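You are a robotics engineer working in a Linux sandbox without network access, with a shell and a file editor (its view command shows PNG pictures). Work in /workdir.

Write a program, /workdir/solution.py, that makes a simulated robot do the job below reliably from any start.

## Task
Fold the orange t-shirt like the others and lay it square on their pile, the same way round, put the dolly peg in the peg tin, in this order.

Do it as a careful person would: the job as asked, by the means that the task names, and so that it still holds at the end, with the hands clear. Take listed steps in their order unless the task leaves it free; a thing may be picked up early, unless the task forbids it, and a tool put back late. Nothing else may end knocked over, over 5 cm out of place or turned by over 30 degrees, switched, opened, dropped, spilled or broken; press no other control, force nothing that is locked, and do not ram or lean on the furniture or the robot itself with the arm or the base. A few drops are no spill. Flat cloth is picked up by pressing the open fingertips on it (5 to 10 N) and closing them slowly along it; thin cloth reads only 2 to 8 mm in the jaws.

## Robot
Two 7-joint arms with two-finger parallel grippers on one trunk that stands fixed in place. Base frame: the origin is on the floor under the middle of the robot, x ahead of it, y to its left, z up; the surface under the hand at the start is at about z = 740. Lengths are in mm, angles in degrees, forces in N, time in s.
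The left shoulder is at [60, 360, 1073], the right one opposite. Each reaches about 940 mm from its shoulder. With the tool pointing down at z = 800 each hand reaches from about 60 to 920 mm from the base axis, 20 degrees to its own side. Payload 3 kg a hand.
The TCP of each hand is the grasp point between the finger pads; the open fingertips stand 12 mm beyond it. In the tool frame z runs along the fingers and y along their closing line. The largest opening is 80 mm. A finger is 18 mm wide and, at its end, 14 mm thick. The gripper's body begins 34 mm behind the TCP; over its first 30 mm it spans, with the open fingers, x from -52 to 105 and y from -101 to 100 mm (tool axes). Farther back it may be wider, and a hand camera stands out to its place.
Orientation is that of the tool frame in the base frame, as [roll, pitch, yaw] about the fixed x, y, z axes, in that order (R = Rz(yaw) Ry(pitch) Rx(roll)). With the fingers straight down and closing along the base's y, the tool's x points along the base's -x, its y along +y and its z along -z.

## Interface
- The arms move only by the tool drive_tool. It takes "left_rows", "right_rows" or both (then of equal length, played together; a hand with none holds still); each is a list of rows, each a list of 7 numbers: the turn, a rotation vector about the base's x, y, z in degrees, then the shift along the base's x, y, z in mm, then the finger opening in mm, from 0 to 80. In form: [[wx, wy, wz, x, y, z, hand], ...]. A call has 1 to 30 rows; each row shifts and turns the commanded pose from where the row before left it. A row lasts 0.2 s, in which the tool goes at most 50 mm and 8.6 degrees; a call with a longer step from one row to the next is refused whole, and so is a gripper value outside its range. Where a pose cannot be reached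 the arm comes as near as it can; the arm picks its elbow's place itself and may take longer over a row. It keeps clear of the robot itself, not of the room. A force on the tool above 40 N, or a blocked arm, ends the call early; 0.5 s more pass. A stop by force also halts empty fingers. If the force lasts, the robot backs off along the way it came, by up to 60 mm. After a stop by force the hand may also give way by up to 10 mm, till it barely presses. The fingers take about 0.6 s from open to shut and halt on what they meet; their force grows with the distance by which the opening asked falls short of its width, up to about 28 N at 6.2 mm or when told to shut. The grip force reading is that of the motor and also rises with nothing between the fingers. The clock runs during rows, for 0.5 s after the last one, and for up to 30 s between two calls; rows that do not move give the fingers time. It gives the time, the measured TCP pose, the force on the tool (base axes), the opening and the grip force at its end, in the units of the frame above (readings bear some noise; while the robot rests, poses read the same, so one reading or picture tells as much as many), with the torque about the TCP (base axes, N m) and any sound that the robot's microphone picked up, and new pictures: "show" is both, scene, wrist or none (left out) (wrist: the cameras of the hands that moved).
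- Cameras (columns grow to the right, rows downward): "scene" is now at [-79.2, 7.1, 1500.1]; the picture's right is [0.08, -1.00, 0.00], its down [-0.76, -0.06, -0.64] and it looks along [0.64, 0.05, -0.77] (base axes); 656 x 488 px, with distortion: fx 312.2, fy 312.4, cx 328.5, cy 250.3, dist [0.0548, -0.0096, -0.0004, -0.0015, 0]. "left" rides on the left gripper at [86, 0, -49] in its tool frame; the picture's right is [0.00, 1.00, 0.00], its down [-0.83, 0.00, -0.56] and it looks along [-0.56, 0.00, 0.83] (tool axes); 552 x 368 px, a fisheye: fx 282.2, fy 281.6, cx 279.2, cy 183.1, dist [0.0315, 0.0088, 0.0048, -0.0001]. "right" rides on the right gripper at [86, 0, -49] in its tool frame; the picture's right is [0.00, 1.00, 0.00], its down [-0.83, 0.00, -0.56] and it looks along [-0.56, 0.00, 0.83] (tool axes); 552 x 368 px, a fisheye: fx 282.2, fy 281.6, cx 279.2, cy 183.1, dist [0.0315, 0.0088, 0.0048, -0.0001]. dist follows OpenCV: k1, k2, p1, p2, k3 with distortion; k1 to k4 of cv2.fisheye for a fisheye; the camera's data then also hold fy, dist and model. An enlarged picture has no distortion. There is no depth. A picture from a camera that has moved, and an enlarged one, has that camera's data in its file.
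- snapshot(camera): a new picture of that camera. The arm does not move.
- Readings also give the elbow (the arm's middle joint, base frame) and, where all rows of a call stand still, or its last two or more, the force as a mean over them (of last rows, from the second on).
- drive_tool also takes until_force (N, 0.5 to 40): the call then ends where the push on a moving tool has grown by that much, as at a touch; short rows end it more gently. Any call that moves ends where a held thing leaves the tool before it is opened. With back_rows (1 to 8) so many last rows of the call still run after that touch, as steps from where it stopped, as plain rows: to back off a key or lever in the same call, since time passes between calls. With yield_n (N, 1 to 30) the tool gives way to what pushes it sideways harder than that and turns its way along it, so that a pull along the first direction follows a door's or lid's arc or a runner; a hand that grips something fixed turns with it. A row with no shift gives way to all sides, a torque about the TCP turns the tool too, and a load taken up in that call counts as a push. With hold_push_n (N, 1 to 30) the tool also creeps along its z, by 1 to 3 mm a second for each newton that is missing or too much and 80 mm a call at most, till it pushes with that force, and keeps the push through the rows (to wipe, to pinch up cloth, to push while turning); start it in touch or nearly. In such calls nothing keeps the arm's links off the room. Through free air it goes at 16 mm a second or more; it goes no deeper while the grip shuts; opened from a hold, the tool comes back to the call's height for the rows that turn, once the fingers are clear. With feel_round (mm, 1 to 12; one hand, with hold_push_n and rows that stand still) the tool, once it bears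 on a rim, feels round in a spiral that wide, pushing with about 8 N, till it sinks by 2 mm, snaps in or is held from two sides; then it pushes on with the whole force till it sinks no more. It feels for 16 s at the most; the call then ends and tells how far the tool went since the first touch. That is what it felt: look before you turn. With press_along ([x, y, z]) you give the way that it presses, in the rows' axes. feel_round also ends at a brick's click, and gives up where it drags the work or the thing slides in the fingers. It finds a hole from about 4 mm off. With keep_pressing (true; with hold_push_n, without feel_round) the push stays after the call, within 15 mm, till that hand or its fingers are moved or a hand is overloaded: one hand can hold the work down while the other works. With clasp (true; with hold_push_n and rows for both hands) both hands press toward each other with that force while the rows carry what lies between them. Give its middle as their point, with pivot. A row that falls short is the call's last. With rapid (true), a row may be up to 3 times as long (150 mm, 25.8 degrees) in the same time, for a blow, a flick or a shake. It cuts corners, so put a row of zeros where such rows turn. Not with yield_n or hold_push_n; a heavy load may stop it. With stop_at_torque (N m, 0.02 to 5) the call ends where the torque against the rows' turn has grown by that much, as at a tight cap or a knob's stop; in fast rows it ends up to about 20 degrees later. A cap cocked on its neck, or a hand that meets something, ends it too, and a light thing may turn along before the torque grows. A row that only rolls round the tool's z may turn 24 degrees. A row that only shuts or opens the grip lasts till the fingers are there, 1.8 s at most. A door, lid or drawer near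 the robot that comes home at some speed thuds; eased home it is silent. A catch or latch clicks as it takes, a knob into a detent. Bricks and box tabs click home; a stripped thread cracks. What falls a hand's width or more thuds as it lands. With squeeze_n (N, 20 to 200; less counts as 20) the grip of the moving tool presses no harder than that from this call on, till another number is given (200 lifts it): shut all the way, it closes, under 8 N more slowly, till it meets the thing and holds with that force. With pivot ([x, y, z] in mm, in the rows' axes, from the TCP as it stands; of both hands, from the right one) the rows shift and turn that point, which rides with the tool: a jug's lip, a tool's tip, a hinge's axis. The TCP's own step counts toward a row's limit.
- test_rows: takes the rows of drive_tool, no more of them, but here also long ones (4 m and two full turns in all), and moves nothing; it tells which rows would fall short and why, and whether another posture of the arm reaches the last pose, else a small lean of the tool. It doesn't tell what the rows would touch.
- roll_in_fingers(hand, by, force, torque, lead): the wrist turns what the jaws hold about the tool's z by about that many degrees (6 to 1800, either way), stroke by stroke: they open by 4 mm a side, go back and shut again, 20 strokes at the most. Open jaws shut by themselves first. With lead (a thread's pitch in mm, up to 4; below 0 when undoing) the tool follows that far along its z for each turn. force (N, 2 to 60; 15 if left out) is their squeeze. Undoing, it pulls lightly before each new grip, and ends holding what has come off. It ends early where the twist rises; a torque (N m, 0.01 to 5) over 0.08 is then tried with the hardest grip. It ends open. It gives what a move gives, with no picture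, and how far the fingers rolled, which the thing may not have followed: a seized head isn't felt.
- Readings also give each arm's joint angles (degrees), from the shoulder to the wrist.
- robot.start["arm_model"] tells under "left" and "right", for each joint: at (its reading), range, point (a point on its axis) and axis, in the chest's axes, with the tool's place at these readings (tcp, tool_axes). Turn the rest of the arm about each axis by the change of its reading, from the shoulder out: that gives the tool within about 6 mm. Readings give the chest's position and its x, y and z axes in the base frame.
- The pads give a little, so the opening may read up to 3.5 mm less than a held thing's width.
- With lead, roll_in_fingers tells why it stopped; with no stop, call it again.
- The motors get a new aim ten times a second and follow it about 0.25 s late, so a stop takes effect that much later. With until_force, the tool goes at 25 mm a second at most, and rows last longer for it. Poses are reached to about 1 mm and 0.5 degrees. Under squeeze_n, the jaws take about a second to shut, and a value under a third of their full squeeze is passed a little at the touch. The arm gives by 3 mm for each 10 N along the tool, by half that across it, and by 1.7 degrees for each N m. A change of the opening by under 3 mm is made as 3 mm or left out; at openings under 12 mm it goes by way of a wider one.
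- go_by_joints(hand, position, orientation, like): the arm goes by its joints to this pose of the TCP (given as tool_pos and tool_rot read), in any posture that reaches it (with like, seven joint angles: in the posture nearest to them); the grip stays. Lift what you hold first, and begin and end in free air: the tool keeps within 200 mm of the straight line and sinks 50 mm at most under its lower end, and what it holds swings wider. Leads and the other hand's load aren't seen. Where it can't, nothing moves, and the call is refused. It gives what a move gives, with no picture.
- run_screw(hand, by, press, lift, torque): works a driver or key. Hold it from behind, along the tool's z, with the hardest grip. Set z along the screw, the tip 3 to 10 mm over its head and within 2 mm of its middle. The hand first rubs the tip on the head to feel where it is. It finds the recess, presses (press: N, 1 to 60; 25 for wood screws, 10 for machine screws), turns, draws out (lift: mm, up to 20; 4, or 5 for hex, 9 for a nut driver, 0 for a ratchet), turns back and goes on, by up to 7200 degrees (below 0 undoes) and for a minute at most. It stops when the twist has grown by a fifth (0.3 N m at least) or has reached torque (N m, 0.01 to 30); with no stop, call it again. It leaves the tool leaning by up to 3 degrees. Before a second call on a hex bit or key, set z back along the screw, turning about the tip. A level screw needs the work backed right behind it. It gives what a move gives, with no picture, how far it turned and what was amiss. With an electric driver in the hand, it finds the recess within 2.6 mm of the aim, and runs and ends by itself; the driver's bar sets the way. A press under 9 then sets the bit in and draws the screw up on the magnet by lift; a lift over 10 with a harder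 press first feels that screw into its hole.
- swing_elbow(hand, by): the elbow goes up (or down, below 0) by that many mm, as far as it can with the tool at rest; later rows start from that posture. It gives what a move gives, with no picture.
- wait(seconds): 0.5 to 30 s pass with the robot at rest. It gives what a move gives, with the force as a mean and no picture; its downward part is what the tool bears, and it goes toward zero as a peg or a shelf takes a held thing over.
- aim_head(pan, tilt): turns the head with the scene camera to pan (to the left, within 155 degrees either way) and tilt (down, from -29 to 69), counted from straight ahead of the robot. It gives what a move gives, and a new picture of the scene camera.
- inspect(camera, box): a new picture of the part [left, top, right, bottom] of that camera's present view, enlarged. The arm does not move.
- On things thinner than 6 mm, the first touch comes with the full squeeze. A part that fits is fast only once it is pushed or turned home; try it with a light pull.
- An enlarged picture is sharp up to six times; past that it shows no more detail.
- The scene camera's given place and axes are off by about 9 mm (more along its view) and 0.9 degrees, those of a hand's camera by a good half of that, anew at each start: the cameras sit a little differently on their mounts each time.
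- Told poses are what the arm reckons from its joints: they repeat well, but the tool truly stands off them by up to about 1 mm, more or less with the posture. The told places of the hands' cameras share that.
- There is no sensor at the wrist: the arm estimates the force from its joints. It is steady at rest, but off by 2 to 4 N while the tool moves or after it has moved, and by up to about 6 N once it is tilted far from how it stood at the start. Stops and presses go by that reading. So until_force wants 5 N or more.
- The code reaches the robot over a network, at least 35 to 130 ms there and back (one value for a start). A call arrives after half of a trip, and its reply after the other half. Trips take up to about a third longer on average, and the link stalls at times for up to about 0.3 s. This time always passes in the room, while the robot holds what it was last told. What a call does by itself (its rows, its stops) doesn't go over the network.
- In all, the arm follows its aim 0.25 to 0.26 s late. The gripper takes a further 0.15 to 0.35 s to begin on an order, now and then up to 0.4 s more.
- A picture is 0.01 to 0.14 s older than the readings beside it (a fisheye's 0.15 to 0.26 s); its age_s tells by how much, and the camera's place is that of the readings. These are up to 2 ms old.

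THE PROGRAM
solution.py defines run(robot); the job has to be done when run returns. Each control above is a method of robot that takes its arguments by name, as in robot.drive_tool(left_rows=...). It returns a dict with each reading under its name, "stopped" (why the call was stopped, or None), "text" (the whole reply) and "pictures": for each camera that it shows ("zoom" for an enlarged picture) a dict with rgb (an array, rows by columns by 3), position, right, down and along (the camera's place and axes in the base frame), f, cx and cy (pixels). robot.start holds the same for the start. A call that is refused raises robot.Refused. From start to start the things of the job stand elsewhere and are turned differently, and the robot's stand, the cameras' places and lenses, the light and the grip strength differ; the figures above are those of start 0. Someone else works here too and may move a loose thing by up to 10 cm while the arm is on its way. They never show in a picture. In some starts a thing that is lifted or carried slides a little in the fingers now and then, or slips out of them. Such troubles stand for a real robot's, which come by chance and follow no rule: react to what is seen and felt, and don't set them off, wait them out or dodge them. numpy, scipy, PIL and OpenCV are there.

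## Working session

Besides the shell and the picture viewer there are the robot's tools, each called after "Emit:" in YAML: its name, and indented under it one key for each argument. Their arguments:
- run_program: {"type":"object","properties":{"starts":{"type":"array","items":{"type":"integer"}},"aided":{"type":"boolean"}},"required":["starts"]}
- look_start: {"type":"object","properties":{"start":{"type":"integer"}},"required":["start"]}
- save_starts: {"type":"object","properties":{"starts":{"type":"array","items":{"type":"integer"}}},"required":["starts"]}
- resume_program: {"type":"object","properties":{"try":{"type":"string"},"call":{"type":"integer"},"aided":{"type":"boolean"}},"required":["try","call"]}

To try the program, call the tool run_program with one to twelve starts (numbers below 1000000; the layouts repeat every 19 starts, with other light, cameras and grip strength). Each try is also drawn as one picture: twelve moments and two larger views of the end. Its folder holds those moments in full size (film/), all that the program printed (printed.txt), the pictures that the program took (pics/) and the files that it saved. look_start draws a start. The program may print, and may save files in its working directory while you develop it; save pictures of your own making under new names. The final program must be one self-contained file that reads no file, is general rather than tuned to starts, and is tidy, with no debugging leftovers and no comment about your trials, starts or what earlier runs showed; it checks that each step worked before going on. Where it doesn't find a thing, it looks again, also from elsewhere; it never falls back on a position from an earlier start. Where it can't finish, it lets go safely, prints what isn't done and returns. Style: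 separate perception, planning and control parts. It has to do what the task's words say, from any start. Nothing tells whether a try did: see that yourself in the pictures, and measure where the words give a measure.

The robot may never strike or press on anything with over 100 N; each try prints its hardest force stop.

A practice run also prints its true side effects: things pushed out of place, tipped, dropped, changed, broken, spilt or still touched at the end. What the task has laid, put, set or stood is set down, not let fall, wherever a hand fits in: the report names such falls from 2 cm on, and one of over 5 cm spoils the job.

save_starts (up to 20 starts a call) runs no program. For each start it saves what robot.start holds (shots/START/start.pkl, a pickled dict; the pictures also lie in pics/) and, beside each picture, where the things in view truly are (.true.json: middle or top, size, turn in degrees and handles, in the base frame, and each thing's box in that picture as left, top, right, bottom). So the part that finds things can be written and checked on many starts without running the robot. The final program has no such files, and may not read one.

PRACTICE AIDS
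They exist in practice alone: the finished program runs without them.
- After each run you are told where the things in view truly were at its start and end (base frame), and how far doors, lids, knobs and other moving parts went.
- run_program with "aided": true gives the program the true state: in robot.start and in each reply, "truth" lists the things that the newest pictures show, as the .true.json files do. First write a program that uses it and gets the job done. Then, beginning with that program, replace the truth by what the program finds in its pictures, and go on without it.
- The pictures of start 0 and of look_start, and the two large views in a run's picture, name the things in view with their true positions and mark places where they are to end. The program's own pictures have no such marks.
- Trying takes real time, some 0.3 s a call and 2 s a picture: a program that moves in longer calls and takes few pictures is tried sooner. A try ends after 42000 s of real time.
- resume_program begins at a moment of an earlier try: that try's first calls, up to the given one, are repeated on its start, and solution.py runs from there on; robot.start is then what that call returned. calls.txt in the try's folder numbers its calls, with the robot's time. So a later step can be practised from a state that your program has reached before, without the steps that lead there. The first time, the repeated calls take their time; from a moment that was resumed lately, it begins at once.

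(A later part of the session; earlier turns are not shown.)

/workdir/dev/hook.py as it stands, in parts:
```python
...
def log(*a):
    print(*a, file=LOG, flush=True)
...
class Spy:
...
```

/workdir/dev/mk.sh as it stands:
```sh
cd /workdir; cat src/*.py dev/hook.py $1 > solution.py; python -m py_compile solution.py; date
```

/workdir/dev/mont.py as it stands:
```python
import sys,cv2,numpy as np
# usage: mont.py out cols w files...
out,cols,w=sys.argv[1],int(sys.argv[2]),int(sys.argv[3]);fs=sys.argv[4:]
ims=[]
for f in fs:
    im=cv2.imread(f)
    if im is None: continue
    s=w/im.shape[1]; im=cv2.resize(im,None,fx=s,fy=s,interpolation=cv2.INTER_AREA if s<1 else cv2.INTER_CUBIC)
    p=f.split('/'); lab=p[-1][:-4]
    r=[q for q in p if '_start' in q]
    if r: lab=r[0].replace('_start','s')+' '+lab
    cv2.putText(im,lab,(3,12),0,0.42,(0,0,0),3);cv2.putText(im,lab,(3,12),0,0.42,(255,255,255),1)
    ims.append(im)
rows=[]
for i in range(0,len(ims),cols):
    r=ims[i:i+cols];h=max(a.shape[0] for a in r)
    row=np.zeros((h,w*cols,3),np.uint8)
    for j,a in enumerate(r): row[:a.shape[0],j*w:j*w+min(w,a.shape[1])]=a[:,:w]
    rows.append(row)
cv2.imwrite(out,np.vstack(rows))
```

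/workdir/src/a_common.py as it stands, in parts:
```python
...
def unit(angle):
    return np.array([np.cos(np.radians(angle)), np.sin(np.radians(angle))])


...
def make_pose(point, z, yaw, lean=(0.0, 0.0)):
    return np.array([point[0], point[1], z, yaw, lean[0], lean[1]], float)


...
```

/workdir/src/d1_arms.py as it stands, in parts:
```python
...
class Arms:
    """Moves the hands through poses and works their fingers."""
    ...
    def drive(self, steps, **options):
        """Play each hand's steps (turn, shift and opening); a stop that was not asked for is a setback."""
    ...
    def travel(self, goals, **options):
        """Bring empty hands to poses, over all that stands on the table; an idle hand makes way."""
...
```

View /workdir/pics/a.png

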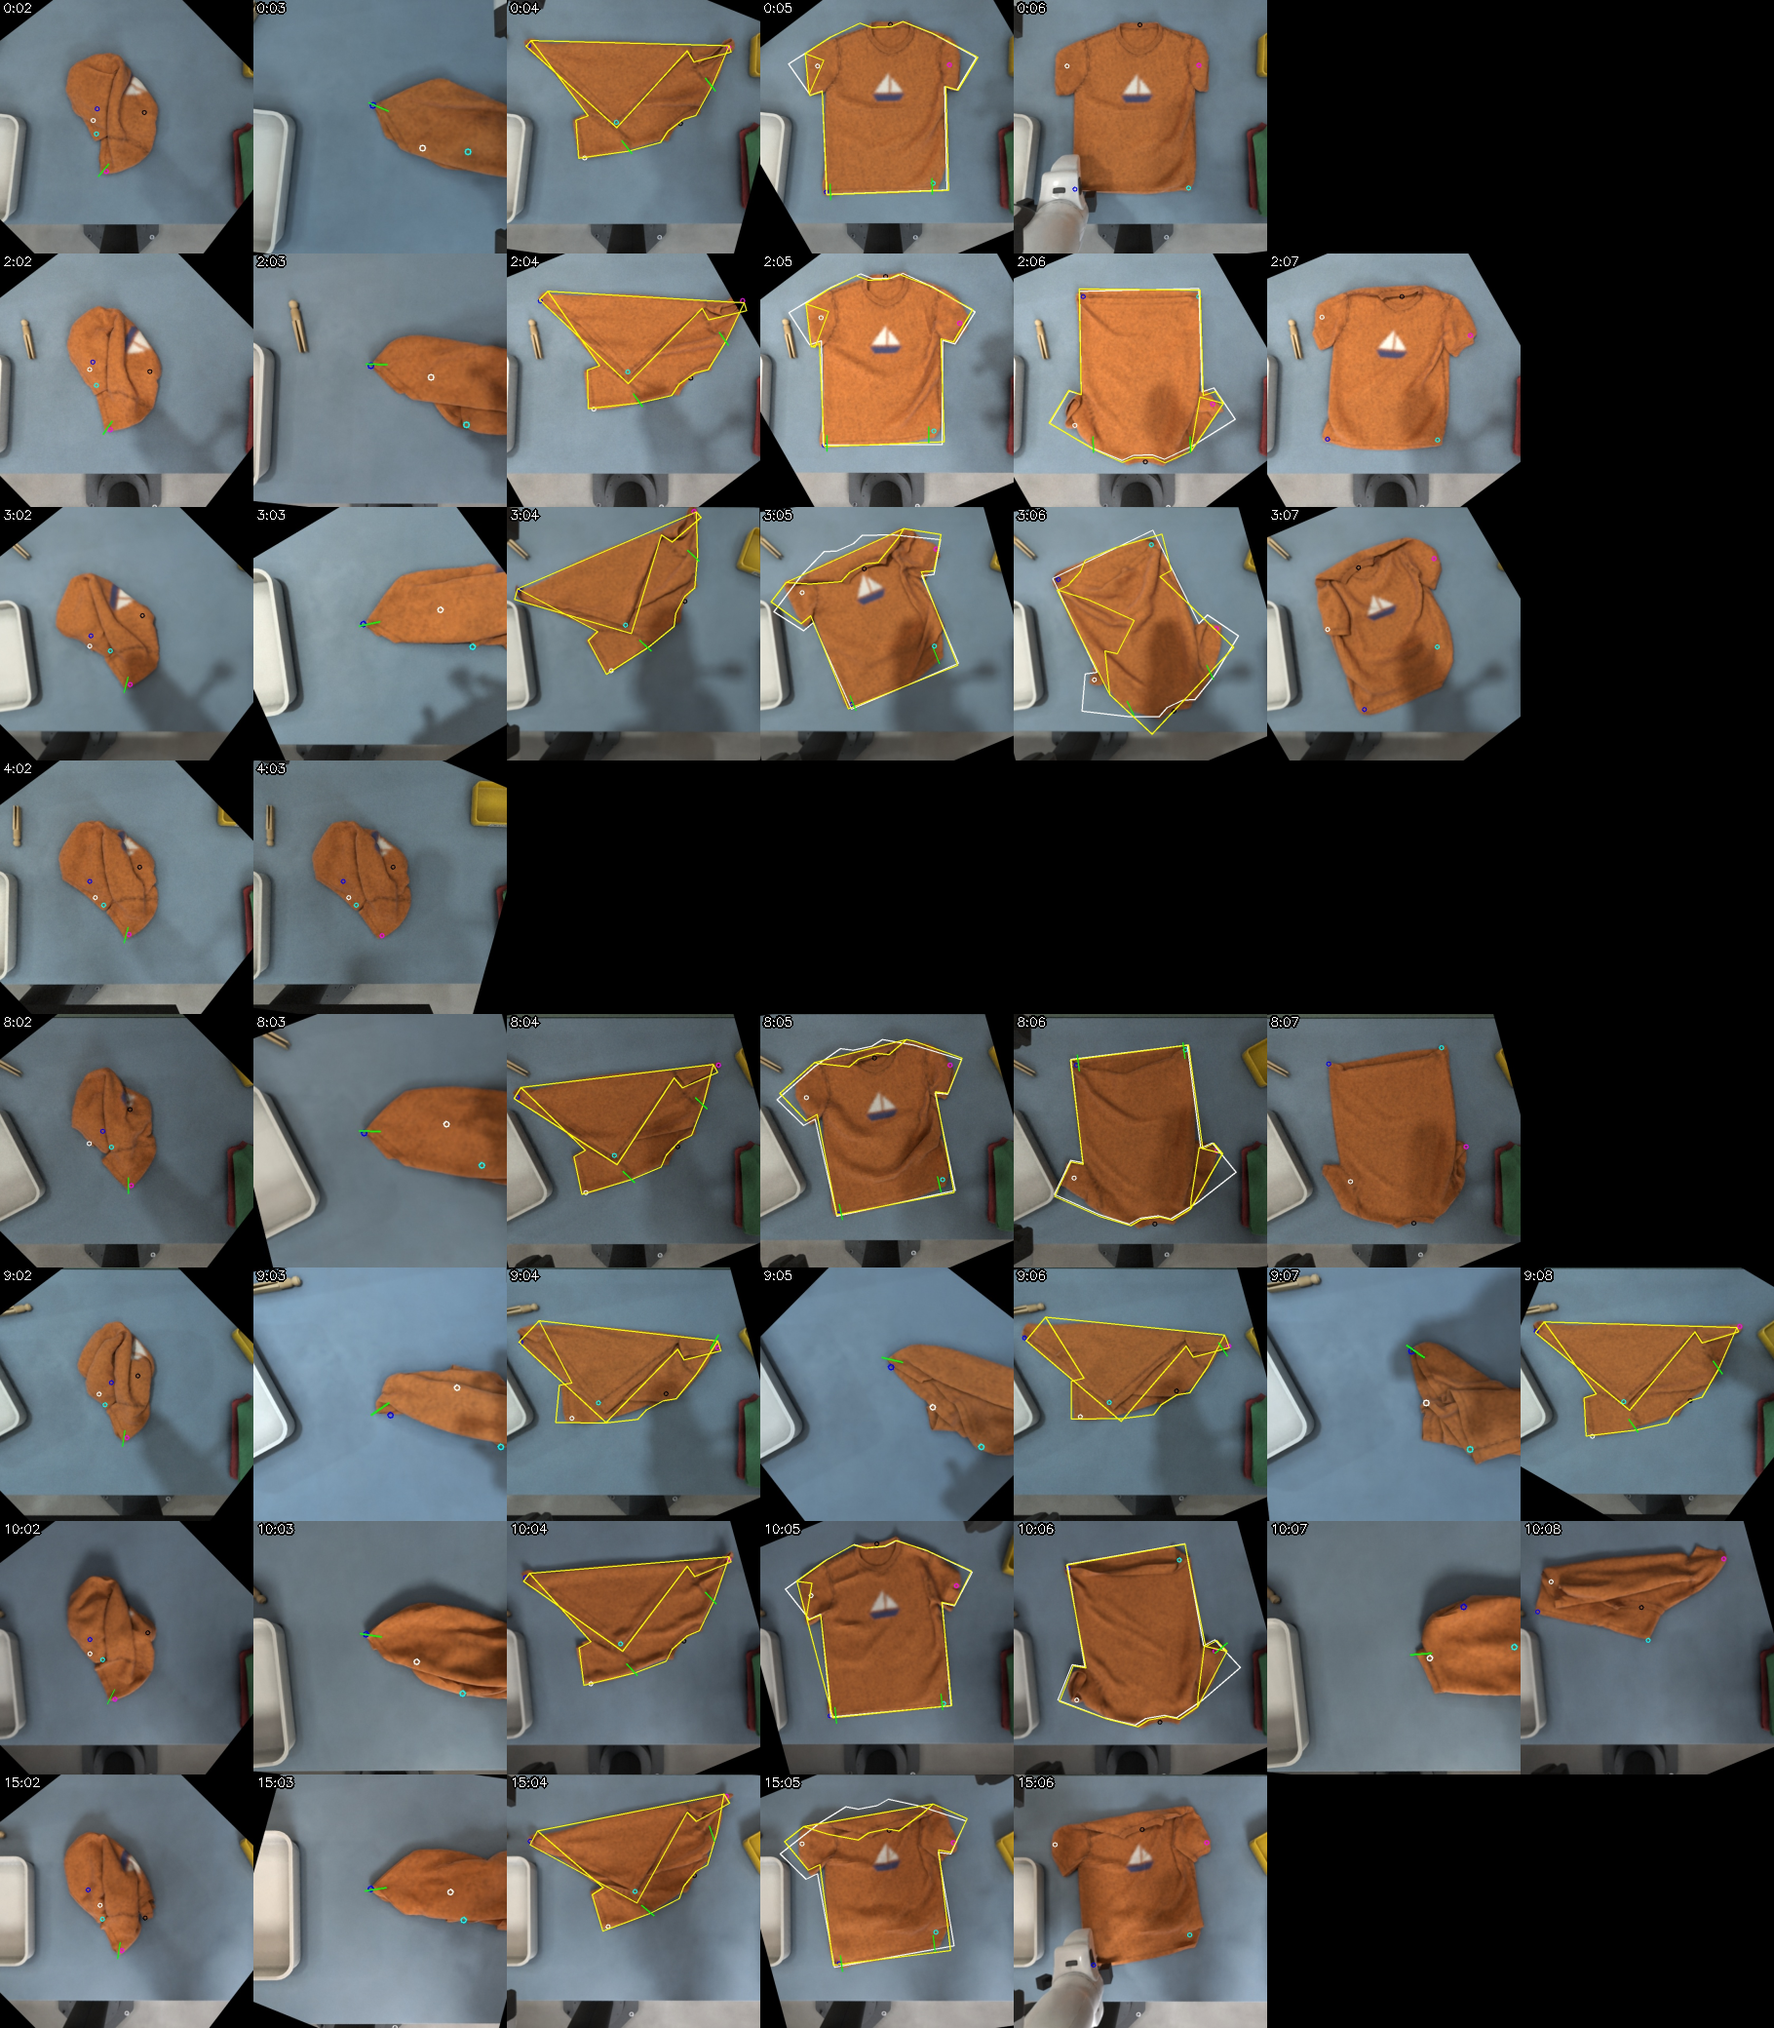

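```bash
cd /workdir && for s in 2 3 8 10 15; do echo "== $s"; awk '/LOOK 4/,/LOOK 5/' runs/020_start$s/log.txt | grep -E 'FIT True|pinch.pinch |stopped|release' | cut -c1-175; done; for s in 4 15; do grep -B1 'passed its' runs/020_start$s/log.txt | head -2 | cut -c1-200; done; grep -h SHORT runs/020_*/log.txt; grep -h 'FIT True' runs/020_start9/log.txt; python dev/mont.py pics/a.png 3 560 runs/020_start3/o04.jpg runs/020_start3/o05.jpg runs/020_start9/o04.jpg
```

```text
== 2
  FIT True [ 977.1   93.2  215.4    1.     1.   140.4 -123.3] 0.98 1.01 misfit 0.041 area 92939.0 print False
t=104/521 take_one_end.pinch.pinch l[601, -13, 754, -55, -4, -3] f[0, -1, 5] w2.5 g25 r[756, -229, 754, -54, -4, -3] f[0, -2, 6] w2.7 g25 
t=110/577 spread.carry l[459, 142, 1218, -90, 0, 0] f[1, -1, 0] w2.5 g25 r[460, -162, 1218, -74, 0, 0] f[1, 2, 0] w2.5 g25 stopped in row 6 (left hand): the force on the tool 
t=117/651 _run_code.spread.release l[859, 135, 840, -90, -8, 2] f[1, 1, 0] w28.5 g0 r[859, -154, 841, -84, -6, -2] f[-1, 1, -1] w27.6 g0 
== 3
  FIT True [ 812.9  -57.7  242.1    1.     1.   140.7 -122.9] 0.97 0.98 misfit 0.048 area 89538.0 print False
t=102/529 take_one_end.pinch.pinch l[530, -323, 756, -223, -21, 13] f[-1, -2, 5] w2.5 g24 r[757, -441, 754, 137, -4, -3] f[-2, -1, 6] w3.1 g32 
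t=108/593 spread.carry l[328, -240, 1217, -255, 0, 0] f[2, -4, -1] w2.5 g24 r[445, -507, 1216, 99, 0, -1] f[0, 2, -2] w2.9 g32 stopped in row 6 (left hand): the force on the t
t=115/670 _run_code.spread.release l[695, -84, 841, -226, 0, 0] f[0, -3, -2] w28.5 g0 r[808, -338, 841, 99, 0, 1] f[1, 1, 1] w27.8 g0 
== 8
  FIT True [ 833.5  172.6  226.     1.     1.   140.6 -125.9] 0.98 0.99 misfit 0.037 area 91992.0 print False
t=98/480 take_one_end.pinch.pinch l[485, -4, 754, -44, -4, -3] f[-1, -1, 6] w2.5 g18 r[671, -186, 754, 136, -4, -4] f[0, 0, 6] w2.5 g24 
t=103/535 spread.carry l[356, 95, 1219, -80, 0, 0] f[0, -2, 0] w2.5 g18 r[403, -202, 1218, 100, 0, 0] f[1, 3, -1] w2.5 g23 stopped in row 6 (right hand): the force on the tool
t=110/600 _run_code.spread.release l[751, 150, 841, -80, 0, 0] f[0, 0, 1] w27.4 g0 r[795, -133, 839, 99, 0, 0] f[0, 1, -1] w27.4 g0 
== 10
  FIT True [ 960.9  121.3  222.4    1.     1.   140.7 -118.8] 0.97 1.02 misfit 0.043 area 95494.0 print False
t=104/502 take_one_end.pinch.pinch l[603, -24, 754, -47, -4, -3] f[-1, 0, 7] w2.4 g36 r[786, -222, 754, -48, -4, -3] f[-3, -2, 8] w2.9 g30 
t=110/564 spread.carry l[455, 93, 1217, -84, 0, 0] f[1, -4, -3] w2.4 g36 r[484, -204, 1216, -77, 0, 0] f[-1, 4, -1] w2.9 g29 stopped in row 6 (left hand): the force on the too
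t=118/642 _run_code.spread.release l[851, 129, 841, -84, -5, 2] f[1, -1, -1] w28.3 g0 r[882, -156, 841, -85, -14, -3] f[-1, -1, -1] w28.1 g0 
== 15
  FIT True [621.4 -68.7 331.4   1.    1.   39.3 131.1] 0.99 0.97 misfit 0.053 area 86930.0 print False
t=105/508 take_one_end.pinch.pinch l[538, -215, 754, -40, -3, -4] f[-1, 0, 5] w2.6 g30 r[738, -387, 754, -70, -5, -2] f[0, -1, 5] w4.1 g11 
t=111/567 spread.carry l[354, -76, 1217, -81, 0, 0] f[0, -2, 1] w2.6 g30 r[402, -371, 1216, -100, 0, 0] f[1, 0, -1] w4.1 g11 stopped in row 6 (right hand): the force on the to
t=119/642 _run_code.spread.release l[752, -21, 840, -81, 0, 0] f[0, 0, -1] w27.8 g0 r[796, -303, 841, -95, 0, 0] f[1, -1, -1] w27.8 g0 
t=53/196 pinch.pinch.travel r[375, -353, 759, 75, -5, 2] f[-3, 1, -1] w39.9 g0 
t=55/210 take_tip.pinch.pinch r[379, -353, 754, 75, -5, 1] f[-1, 1, 1] w14.4 g0 stopped in row 6 (right hand): the force on the tool passed its limit at 48 N (the readings are from after the
t=135/659 pinch.pinch.travel l[395, -80, 757, -82, -4, -1] f[0, 0, 2] w39.6 g0 r[447, -316, 758, 97, -5, -1] f[0, -1, 0] w40.0 g0 
t=137/675 take_one_end.pinch.pinch l[399, -82, 755, -82, -5, 0] f[1, 0, 2] w16.3 g0 r[453, -316, 754, 97, -4, -1] f[1, -1, 1] w16.3 g0 stopped in row 6 (right hand): the force on the tool passed its l
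  SHORT left [0, 0, -5, 0, 0, 0] [-49, -44, 57, 113, 36, 94, 14]
  FIT True [ 830.2  203.8  208.3    0.9    1.   144.2 -155. ] 0.94 0.98 misfit 0.070 area 80277.0 print False
  FIT True [539.9 236.9 319.7   0.9   1.   36.  159.1] 0.95 1.00 misfit 0.078 area 80011.0 print False
  FIT True [564.7 242.8 320.5   1.    1.   38.  125. ] 0.97 0.98 misfit 0.044 area 89591.0 print False
```

View /workdir/pics/a.png

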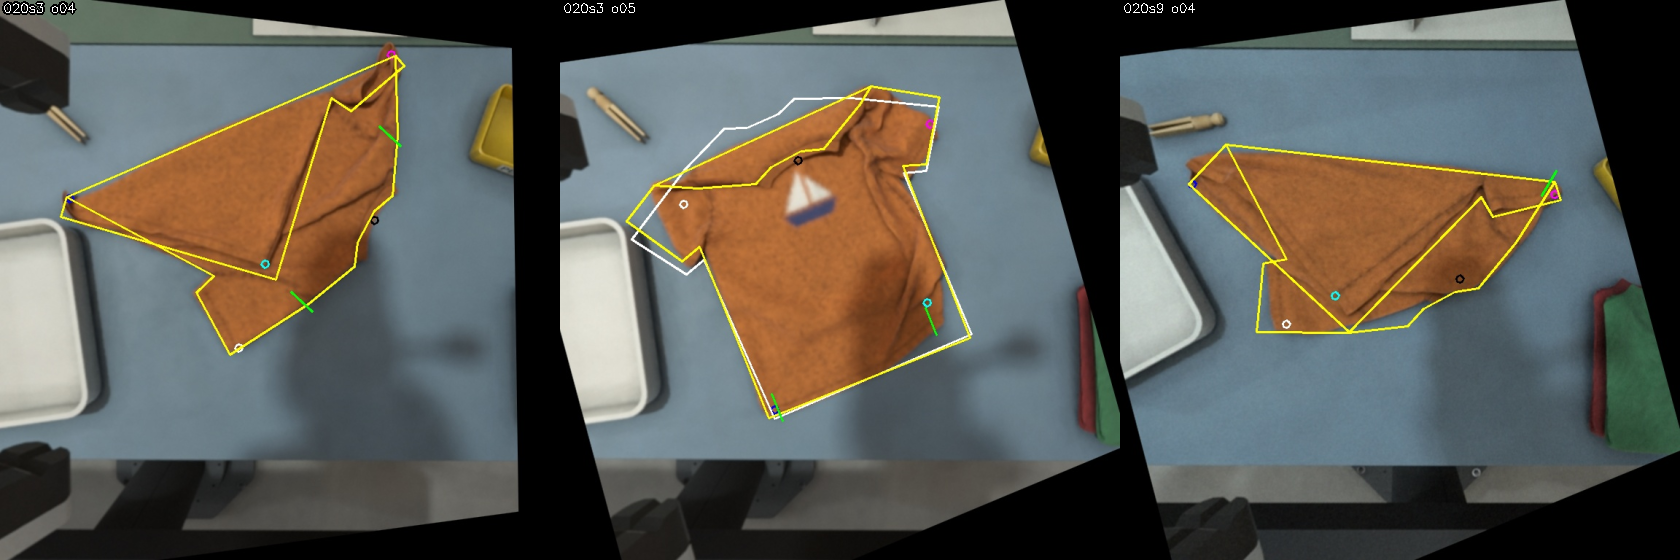

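```bash
cd /workdir && cat > dev/t3.py <<'E'
def run(robot):
    A = Arms(Spy(robot))
    b = [t for t in robot.start['truth'] if 'basket' in t['name']][0]['centre']
    out = []
    for name, still, n, slide, lean, z in (('base', 3, 5, 16, 5, 758), ('noslide', 3, 5, 0, 5, 758), ('nolean', 3, 5, 16, 0, 758), ('slow', 3, 10, 16, 5, 758), ('still', 7, 5, 16, 5, 758), ('neither', 3, 5, 0, 0, 758)):
        res = []
        for x, y, yaw in ((375, -353, 75), (447, -316, 97), (400, -200, 92), (400, -250, -90)):
            c = 0 if yaw < 0 else yaw - 90
            A.jaws['right'] = 40.
            A.travel({'right': make_pose((x, y), z, yaw, -lean * unit(c))})
            try:
                A.drive({'right': [[0.] * 6 + [40]] * still + [[0, 0, 0, *(slide * unit(c) / n), 0, 40 * (n - 1 - i) / n] for i in range(n)]}, hold_push_n=7)
                res.append('ok%.0f' % A.reading['right_contact_force'][2])
            except Setback as e:
                res.append('STOP'); log(A.reading['text'])
        print(name, *res)
E
sh dev/mk.sh dev/t3.py
```

```text
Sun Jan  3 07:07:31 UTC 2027
```

Emit:
run_program:
  starts: [4,15]
  aided: true

```text
start 4: the program crashed; ended at 89 s after 28 calls; force stops 12, the hardest at 85 N; side effects: none; picture: runs/021_start4/film.png
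truly, at the start (base frame, mm): orange t-shirt middle [424.0, 53.0, 770.0], its own corners (two of the hem, then the upper outer ends) [[396.0, 70.0, 746.0], [385.0, 47.0, 746.0], [434.0, -37.0, 745.0], [335.0, 131.0, 745.0]], the middle of its top edge [441.0, 99.0, 745.0], 25% lying open; dolly peg middle [650.0, -79.0, 748.0], turned -1.0 degrees; peg tin top [698.0, -649.0, 744.0], turned -93.0 degrees; shallow laundry basket middle [411.0, 41.0, 765.0], turned -91.0 degrees; peg tin middle [698.0, -649.0, 755.0], turned -93.0 degrees; blue two-by-two brick middle [433.0, 251.0, 752.0], turned 87.0 degrees; folded green t-shirt middle [401.0, -739.0, 771.0], turned -87.0 degrees; folded red t-shirt middle [412.0, -734.0, 750.0], turned -89.0 degrees; yellow two-by-two brick middle [316.0, 219.0, 752.0], turned 94.0 degrees
truly, at the end (base frame, mm): orange t-shirt middle [424.0, 53.0, 770.0], its own corners (two of the hem, then the upper outer ends) [[396.0, 70.0, 746.0], [385.0, 47.0, 746.0], [434.0, -37.0, 745.0], [335.0, 131.0, 745.0]], the middle of its top edge [441.0, 99.0, 745.0], 25% lying open; dolly peg middle [650.0, -79.0, 748.0], turned -1.0 degrees; peg tin top [698.0, -649.0, 744.0], turned -93.0 degrees; shallow laundry basket middle [411.0, 41.0, 765.0], turned -91.0 degrees; grey base plate middle [401.0, 527.0, 745.0], turned 90.0 degrees; yellow two-by-two brick middle [314.0, 370.0, 752.0], turned 86.0 degrees; yellow two-by-two brick middle [376.0, 371.0, 752.0], turned -92.0 degrees; black two-by-two brick middle [432.0, 373.0, 752.0], turned 94.0 degrees; blue two-by-four brick middle [314.0, 296.0, 752.0], turned -91.0 degrees; red two-by-four brick middle [496.0, 354.0, 752.0], turned 91.0 degrees; clear blue two-by-two brick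 middle [436.0, 314.0, 752.0], turned -94.0 degrees
base STOP STOP STOP STOP
noslide STOP ok1 STOP STOP
nolean STOP STOP STOP STOP
Traceback (most recent call last):
  File "solution.py", line 916, in run
    A.travel({'right': make_pose((x, y), z, yaw, -lean * unit(c))})
    ~~~~~~~~^^^^^^^^^^^^^^^^^^^^^^^^^^^^^^^^^^^^^^^^^^^^^^^^^^^^^^^
  File "solution.py", line 626, in travel
    self.follow(ways, **options)
    ~~~~~~~~~~~^^^^^^^^^^^^^^^^^
  File "solution.py", line 844, in follow
    _follow(self, ways, **o)
    ~~~~~~~^^^^^^^^^^^^^^^^^
  File "solution.py", line 603, in follow
    self.drive({hand: steps[hand] + [[0.0] * 6 + [self.jaws[hand]]] * rest for hand in ways}, **options)
    ~~~~~~~~~~^^^^^^^^^^^^^^^^^^^^^^^^^^^^^^^^^^^^^^^^^^^^^^^^^^^^^^^^^^^^^^^^^^^^^^^^^^^^^^^^^^^^^^^^^^
  File "solution.py", line 836, in drive
    _drive(self, steps, **o)
    ~~~~~~^^^^^^^^^^^^^^^^^^
  File "solution.py", line 589, in drive
    raise Setback(self.reading['stopped'])
<run_path>.Setback: stopped in row 1 (right hand): the force on the tool passed its limit at 58 N (the readings are from after the stop); the commanded pose is now the measured one

start 15: the program ran to its end; ended at 181 s after 54 calls; force stops 12, the hardest at 70 N; side effects: none; picture: runs/021_start15/film.png
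truly, at the start (base frame, mm): orange t-shirt middle [542.0, 176.0, 770.0], its own corners (two of the hem, then the upper outer ends) [[513.0, 193.0, 746.0], [503.0, 169.0, 746.0], [554.0, 87.0, 745.0], [450.0, 251.0, 745.0]], the middle of its top edge [558.0, 222.0, 745.0], 25% lying open; dolly peg middle [736.0, 169.0, 748.0], turned 68.0 degrees; peg tin top [693.0, -548.0, 744.0], turned -60.0 degrees; shallow laundry basket middle [529.0, 164.0, 765.0], turned -89.0 degrees; blue two-by-two brick middle [483.0, 401.0, 752.0], turned 87.0 degrees; yellow two-by-two brick middle [366.0, 370.0, 752.0], turned 94.0 degrees; clear blue two-by-two brick middle [486.0, 464.0, 752.0], turned -94.0 degrees; blue two-by-four brick middle [364.0, 446.0, 752.0], turned -91.0 degrees
truly, at the end (base frame, mm): orange t-shirt middle [542.0, 176.0, 770.0], its own corners (two of the hem, then the upper outer ends) [[513.0, 193.0, 746.0], [503.0, 169.0, 746.0], [554.0, 87.0, 745.0], [450.0, 251.0, 745.0]], the middle of its top edge [558.0, 222.0, 745.0], 25% lying open; dolly peg middle [736.0, 169.0, 748.0], turned 68.0 degrees; peg tin top [693.0, -548.0, 744.0], turned -60.0 degrees; yellow two-by-two brick middle [364.0, 521.0, 752.0], turned 86.0 degrees; yellow two-by-two brick middle [426.0, 521.0, 752.0], turned -92.0 degrees; grey base plate middle [451.0, 677.0, 745.0], turned 90.0 degrees; blue two-by-four brick middle [364.0, 446.0, 752.0], turned -91.0 degrees; black two-by-two brick middle [482.0, 523.0, 752.0], turned 94.0 degrees; folded red t-shirt middle [449.0, -620.0, 750.0], turned -91.0 degrees; folded green t-shirt middle [439.0, -624.0, 771.0], turned -89.0 degrees; clear blue two-by-two brick middle [486.0, 464.0, 752.0], turned -94.0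 degrees; yellow two-by-two brick middle [366.0, 370.0, 752.0], turned 94.0 degrees; red two-by-four brick middle [545.0, 504.0, 752.0], turned 91.0 degrees; blue two-by-two brick middle [483.0, 401.0, 752.0], turned 87.0 degrees; peg tin middle [693.0, -548.0, 755.0], turned -60.0 degrees; shallow laundry basket middle [529.0, 164.0, 765.0], turned -89.0 degrees
base STOP STOP STOP STOP
noslide ok2 STOP ok-1 STOP
nolean ok5 ok5 STOP STOP
slow STOP ok6 STOP ok3
still ok0 ok-2 STOP ok-3
neither ok6 STOP ok4 ok7
```

```bash
cd /workdir && ls . src dev runs && wc -l src/*.py && cat src/a_common.py src/b1_view.py src/b2_things.py
```

```text
.:
__pycache__
dev
pics
runs
shots
solution.py
src
start0

dev:
base.py
e1.py
e10.py
e11.py
e12.py
e13.py
e2.py
e3.py
e4.py
e5.py
e6.py
e7.py
e8.py
e9.py
hook.py
last.sh
lay.py
mk.sh
mont.py
rows.py
s1.py
s2.py
s3.py
s4.py
s5.py
t1.py
t2.py
t3.py

runs:
002_start1
003_start0
004_start0
004_start13
004_start17
004_start9
005_start0
006_start0
007_start0
008_start0
009_start0
010_start0
011_start0
012_start0
013_start0
014_start0
015_start0
016_start0
017_start0
018_start0
019_start10
019_start11
019_start13
019_start15
019_start16
019_start17
019_start2
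019_start3
019_start4
019_start6
019_start8
019_start9
020_start0
020_start10
020_start15
020_start2
020_start3
020_start4
020_start8
020_start9
021_start15
021_start4

src:
a_common.py
b1_view.py
b2_things.py
b3_shirt.py
c1_plan.py
d1_arms.py
e1_unfold.py
   71 src/a_common.py
  122 src/b1_view.py
   77 src/b2_things.py
  162 src/b3_shirt.py
  119 src/c1_plan.py
  147 src/d1_arms.py
  126 src/e1_unfold.py
  824 total
"""Fold the orange t-shirt, lay it on the pile of folded shirts, then put the dolly peg in its tin.

Lengths are in mm and angles in degrees, in the base frame. A hand's pose is the vector
[x, y, z, yaw, lean_x, lean_y]: the fingers point down, turned by yaw, and the top of the
hand leans toward (lean_x, lean_y) by that vector's length.
"""
import itertools
from collections import namedtuple

import cv2
import numpy as np
from scipy import ndimage, optimize, stats
from scipy.spatial.transform import Rotation

TABLE = 740.0
HANDS = ('left', 'right')
SIDE = {'left': 1.0, 'right': -1.0}
OTHER = {'left': 'right', 'right': 'left'}
DOWN = np.diag([-1.0, 1.0, -1.0])
CAMERA = np.array([86.0, 0.0, -49.0])
OPEN = 80.0


class Setback(Exception):
    """A step did not work; the job lets go, looks again and goes on from what it sees."""


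def unit(angle):
    return np.array([np.cos(np.radians(angle)), np.sin(np.radians(angle))])


def heading(vector):
    return np.degrees(np.arctan2(vector[1], vector[0]))


def wrap(angle, period=360.0):
    return (angle + period / 2) % period - period / 2


def length(vectors):
    return np.linalg.norm(vectors, axis=-1)


def turned(points, angle):
    c, s = unit(angle)
    return np.asarray(points, float) @ np.array([[c, s], [-s, c]])


def make_pose(point, z, yaw, lean=(0.0, 0.0)):
    return np.array([point[0], point[1], z, yaw, lean[0], lean[1]], float)


def at_height(pose, z):
    return make_pose(pose, z, pose[3], pose[4:])


def tool_axes(pose):
    lean = Rotation.from_rotvec([-pose[5], pose[4], 0.0], degrees=True)
    return (lean * Rotation.from_euler('z', pose[3], degrees=True)).as_matrix() @ DOWN


class Frame(namedtuple('Frame', 'origin angle')):
    """A place and a direction on the table."""

    def to_table(self, points):
        return self.origin + turned(points, self.angle)

    def from_table(self, points):
        return turned(np.asarray(points) - self.origin, -self.angle)


# ======================================================================================
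# Perception
# ======================================================================================

class Grid:
    """A raster on the table: columns run along x and rows along y."""

    def __init__(self, low, high, cell):
        self.low, self.cell = np.array(low, float), cell
        self.points = np.stack(np.meshgrid(*(np.arange(a, b, cell) for a, b in zip(low, high))), -1)

    def place(self, cells):
        return self.low + np.asarray(cells, float) * self.cell

    def cells(self, points):
        return (np.asarray(points) - self.low) / self.cell

    def read(self, image, points):
        cells = self.cells(points)
        return ndimage.map_coordinates(image, [cells[..., 1], cells[..., 0]], order=1, mode='nearest')

    def fill(self, *polygons):
        image = np.zeros(self.points.shape[:2], np.uint8)
        for polygon in polygons:
            if len(polygon) > 2:
                cv2.fillPoly(image, [np.round(self.cells(polygon) * 16).astype(np.int32)], 1, shift=4)
        return image > 0

    def outline(self, mask):
        contours, _ = cv2.findContours(mask.astype(np.uint8), cv2.RETR_EXTERNAL, cv2.CHAIN_APPROX_NONE)
        return self.place(max(contours, key=len)[:, 0])


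class View:
    """A picture of a hand's camera; mount is that camera's shift and turn off its told place."""

    def __init__(self, picture, pose, mount):
        tool = tool_axes(pose)
        told = np.column_stack([picture['right'], picture['down'], picture['along']])
        self.rgb = np.ascontiguousarray(picture['rgb'])
        self.origin = np.array(picture['position']) + tool @ mount[:3]
        self.axes = Rotation.from_rotvec(tool @ mount[3:], degrees=True).as_matrix() @ told
        self.centre = np.array([picture['cx'], picture['cy']])
        self.focal = np.array([picture['f'], picture.get('fy', picture['f'])])
        self.fisheye = picture['dist'] if picture.get('model') == 'fisheye' else None

    def from_above(self, grid, z):
        """The picture laid on the level z, and where it shows that level clear of the open fingers."""
        points = np.dstack([grid.points, np.full(grid.points.shape[:2], z)])
        local = (points - self.origin) @ self.axes
        across = length(local[..., :2]) + 1e-9
        angle = np.minimum(np.arctan2(across, local[..., 2]), 1.5)
        radius = np.tan(angle) if self.fisheye is None else angle * np.polyval([*self.fisheye[::-1], 1], angle ** 2)
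        pixels = (self.centre + self.focal * local[..., :2] * (radius / across)[..., None]).astype(np.float32)
        inside = np.all((pixels > 1) & (pixels < np.array(self.rgb.shape[1::-1]) - 2), -1)
        fingers = (local[..., 1] > 0.31 * local[..., 2]) & (np.abs(local[..., 0]) > 0.28 * local[..., 2])
        return cv2.remap(self.rgb, pixels, None, cv2.INTER_LINEAR), inside & ~fingers

    def bearings(self, points, z):
        rays = np.column_stack([points, np.full(len(points), z)]) - self.origin
        return rays / length(rays)[:, None] @ self.axes


def common_features(views):
    """For each two views, the bearings of the small features that both of them show."""
    grid, z, patch = Grid((200, -1000), (1100, 1000), 2.0), TABLE + 10, (15, 15)
    details, usable = [], []
    for view in views:
        rgb, seen = view.from_above(grid, z)
        grey = np.log(rgb.mean(-1) + 6)
        fine = cv2.GaussianBlur(grey, (0, 0), 1) - cv2.GaussianBlur(grey, (0, 0), 5)
        details.append(np.clip(128 + 300 * fine, 0, 255).astype(np.uint8))
        usable.append(ndimage.minimum_filter(seen, 25))
    for i, j in itertools.combinations(range(len(views)), 2):
        mask = (usable[i] & usable[j]).astype(np.uint8)
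        first = cv2.goodFeaturesToTrack(details[i], 400, 0.02, 6, mask=mask, blockSize=7)
        if first is None:
            continue
        second = cv2.calcOpticalFlowPyrLK(details[i], details[j], first, None, winSize=patch, maxLevel=2)[0]
        alike = [cv2.matchTemplate(cv2.getRectSubPix(details[i], patch, a), cv2.getRectSubPix(details[j], patch, b),
                                   cv2.TM_CCOEFF_NORMED)[0, 0] > 0.85 for a, b in zip(first[:, 0], second[:, 0])]
        yield (i, j, views[i].bearings(grid.place(first[alike, 0]), z),
               views[j].bearings(grid.place(second[alike, 0]), z))


def find_mount(shots):
    """How a hand's camera sits, from pictures at several poses: the rays to one feature must meet."""
    mount, usual = np.zeros(6), np.array([3.0, 3.0, 3.0, 0.3, 0.3, 0.3])
    pairs = list(common_features([View(picture, pose, mount) for picture, pose in shots]))

    def misses(trial):
        views = [View(picture, pose, trial) for picture, pose in shots]
        pixels = [np.zeros(0)]
        for i, j, first, second in pairs:
            base = views[j].origin - views[i].origin
            a, b = first @ views[i].axes.T, second @ views[j].axes.T
            spread = np.hypot(length(np.cross(a, base)), length(np.cross(b, base)))
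            pixels.append(views[i].focal[0] * (np.cross(a, b) @ base) / (spread + 1e-6))
        return np.concatenate(pixels)

    for limit in (10.0, 2.0, 1.0):
        good = np.abs(misses(mount)) < limit
        mount = optimize.least_squares(lambda m: np.r_[misses(m)[good] / 0.5, m / usual], mount,
                                       loss='soft_l1', x_scale=usual).x
    return mount


def tint(rgb):
    """Two colour values that do not depend on brightness: warmth and greenness."""
    level = np.log(cv2.GaussianBlur(rgb.astype(np.float32), (0, 0), 0.8) + 6)
    return np.stack([level[..., 0] - level[..., 2], level[..., 1] - (level[..., 0] + level[..., 2]) / 2], -1)


def find_table_tint(views):
    """The table's colour as this camera shows it; all other colours are judged against it."""
    grid = Grid((350, -500), (800, 500), 5.0)
    pictures = [view.from_above(grid, TABLE) for view in views]
    tints = np.concatenate([tint(rgb)[seen] for rgb, seen in pictures])
    usual = np.median(tints, 0)
    return np.median(tints[length(tints - usual) < 0.12], 0)


def blobs(mask, grid, least):
    """The connected parts of a mask that cover at least that many square mm, largest first."""
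    _, labels, sizes, _ = cv2.connectedComponentsWithStats(mask.astype(np.uint8))
    areas = sizes[1:, cv2.CC_STAT_AREA] * grid.cell ** 2
    return [labels == index + 1 for index in np.argsort(-areas) if areas[index] >= least]


def depth_inside(mask, grid):
    return cv2.distanceTransform(mask.astype(np.uint8), cv2.DIST_L2, 5) * grid.cell


def without_specks(mask, grid, size):
    cells = int(size / grid.cell) | 1
    return cv2.morphologyEx(mask.astype(np.uint8), cv2.MORPH_OPEN, np.ones((cells, cells), np.uint8)) > 0


class Sight:
    """A view laid on a level of the table and sorted by colour."""

    def __init__(self, view, table_tint, grid, z):
        self.view, self.table_tint, self.grid = view, table_tint, grid
        self.rgb, self.seen = view.from_above(grid, z)
        warm, green = np.moveaxis(tint(self.rgb) - table_tint, -1, 0)
        self.bare = self.seen & (np.abs(warm) < 0.16) & (np.abs(green) < 0.06)
        self.orange = without_specks(self.seen & (warm > 0.8) & (np.abs(green + 0.04) < 0.17), grid, 3)
        self.yellow = without_specks(self.seen & (warm > 0.7) & (green > 0.14), grid, 3)
        self.wood = without_specks(self.seen & (np.abs(warm - 0.62) < 0.28) & (np.abs(green - 0.04) < 0.09), grid, 3)
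        self.green = without_specks(self.seen & (warm < 0.45) & (green > 0.19), grid, 3)

    def on_level(self, z):
        return Sight(self.view, self.table_tint, self.grid, z)


class TableMap:
    """Where the table is and what stands on it."""

    GRID = Grid((150, -1050), (1150, 900), 3.0)

    def __init__(self, sights):
        grid = self.GRID
        self.sights = sights
        bare = blobs(without_specks(self.agreed('bare', 0.3), grid, 12), grid, 1e5)
        if not bare:
            raise Setback('the table is not in sight')
        rows = np.flatnonzero(bare[0].any(1))
        near = grid.points[rows, bare[0][rows].argmax(1)]
        slope, offset = stats.siegelslopes(near[:, 0], near[:, 1])
        outline = grid.outline(bare[0] & (grid.points @ (1, -slope) >= offset))
        self.top = grid.fill(cv2.convexHull(outline.astype(np.float32))[:, 0])
        self.from_edge = depth_inside(self.top, grid) - depth_inside(~self.top, grid)
        self._set_things(self.top & ~bare[0])

    def agreed(self, colour, share=0.5):
        seen = sum(sight.seen.astype(int) for sight in self.sights)
        return sum(getattr(sight, colour).astype(int) for sight in self.sights) > share * seen

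    def _set_things(self, things):
        self.things = without_specks(things & (self.from_edge > 9), self.GRID, 8)
        self.from_things = depth_inside(~self.things, self.GRID) - depth_inside(self.things, self.GRID)

    def update(self, sight):
        """Take in what has moved; what the shirt hides stays as it was last seen."""
        sight = Sight(sight.view, sight.table_tint, self.GRID, TABLE)
        known = ndimage.minimum_filter(sight.seen, 5)
        known &= depth_inside(~ndimage.binary_fill_holes(sight.orange), self.GRID) > 25
        self._set_things(np.where(known, ~sight.bare, self.things))

    def clearance(self, points):
        return self.GRID.read(self.from_things, points)

    def inset(self, points):
        return self.GRID.read(self.from_edge, points)

    def room(self, points):
        return np.minimum(self.clearance(points), self.inset(points))
```

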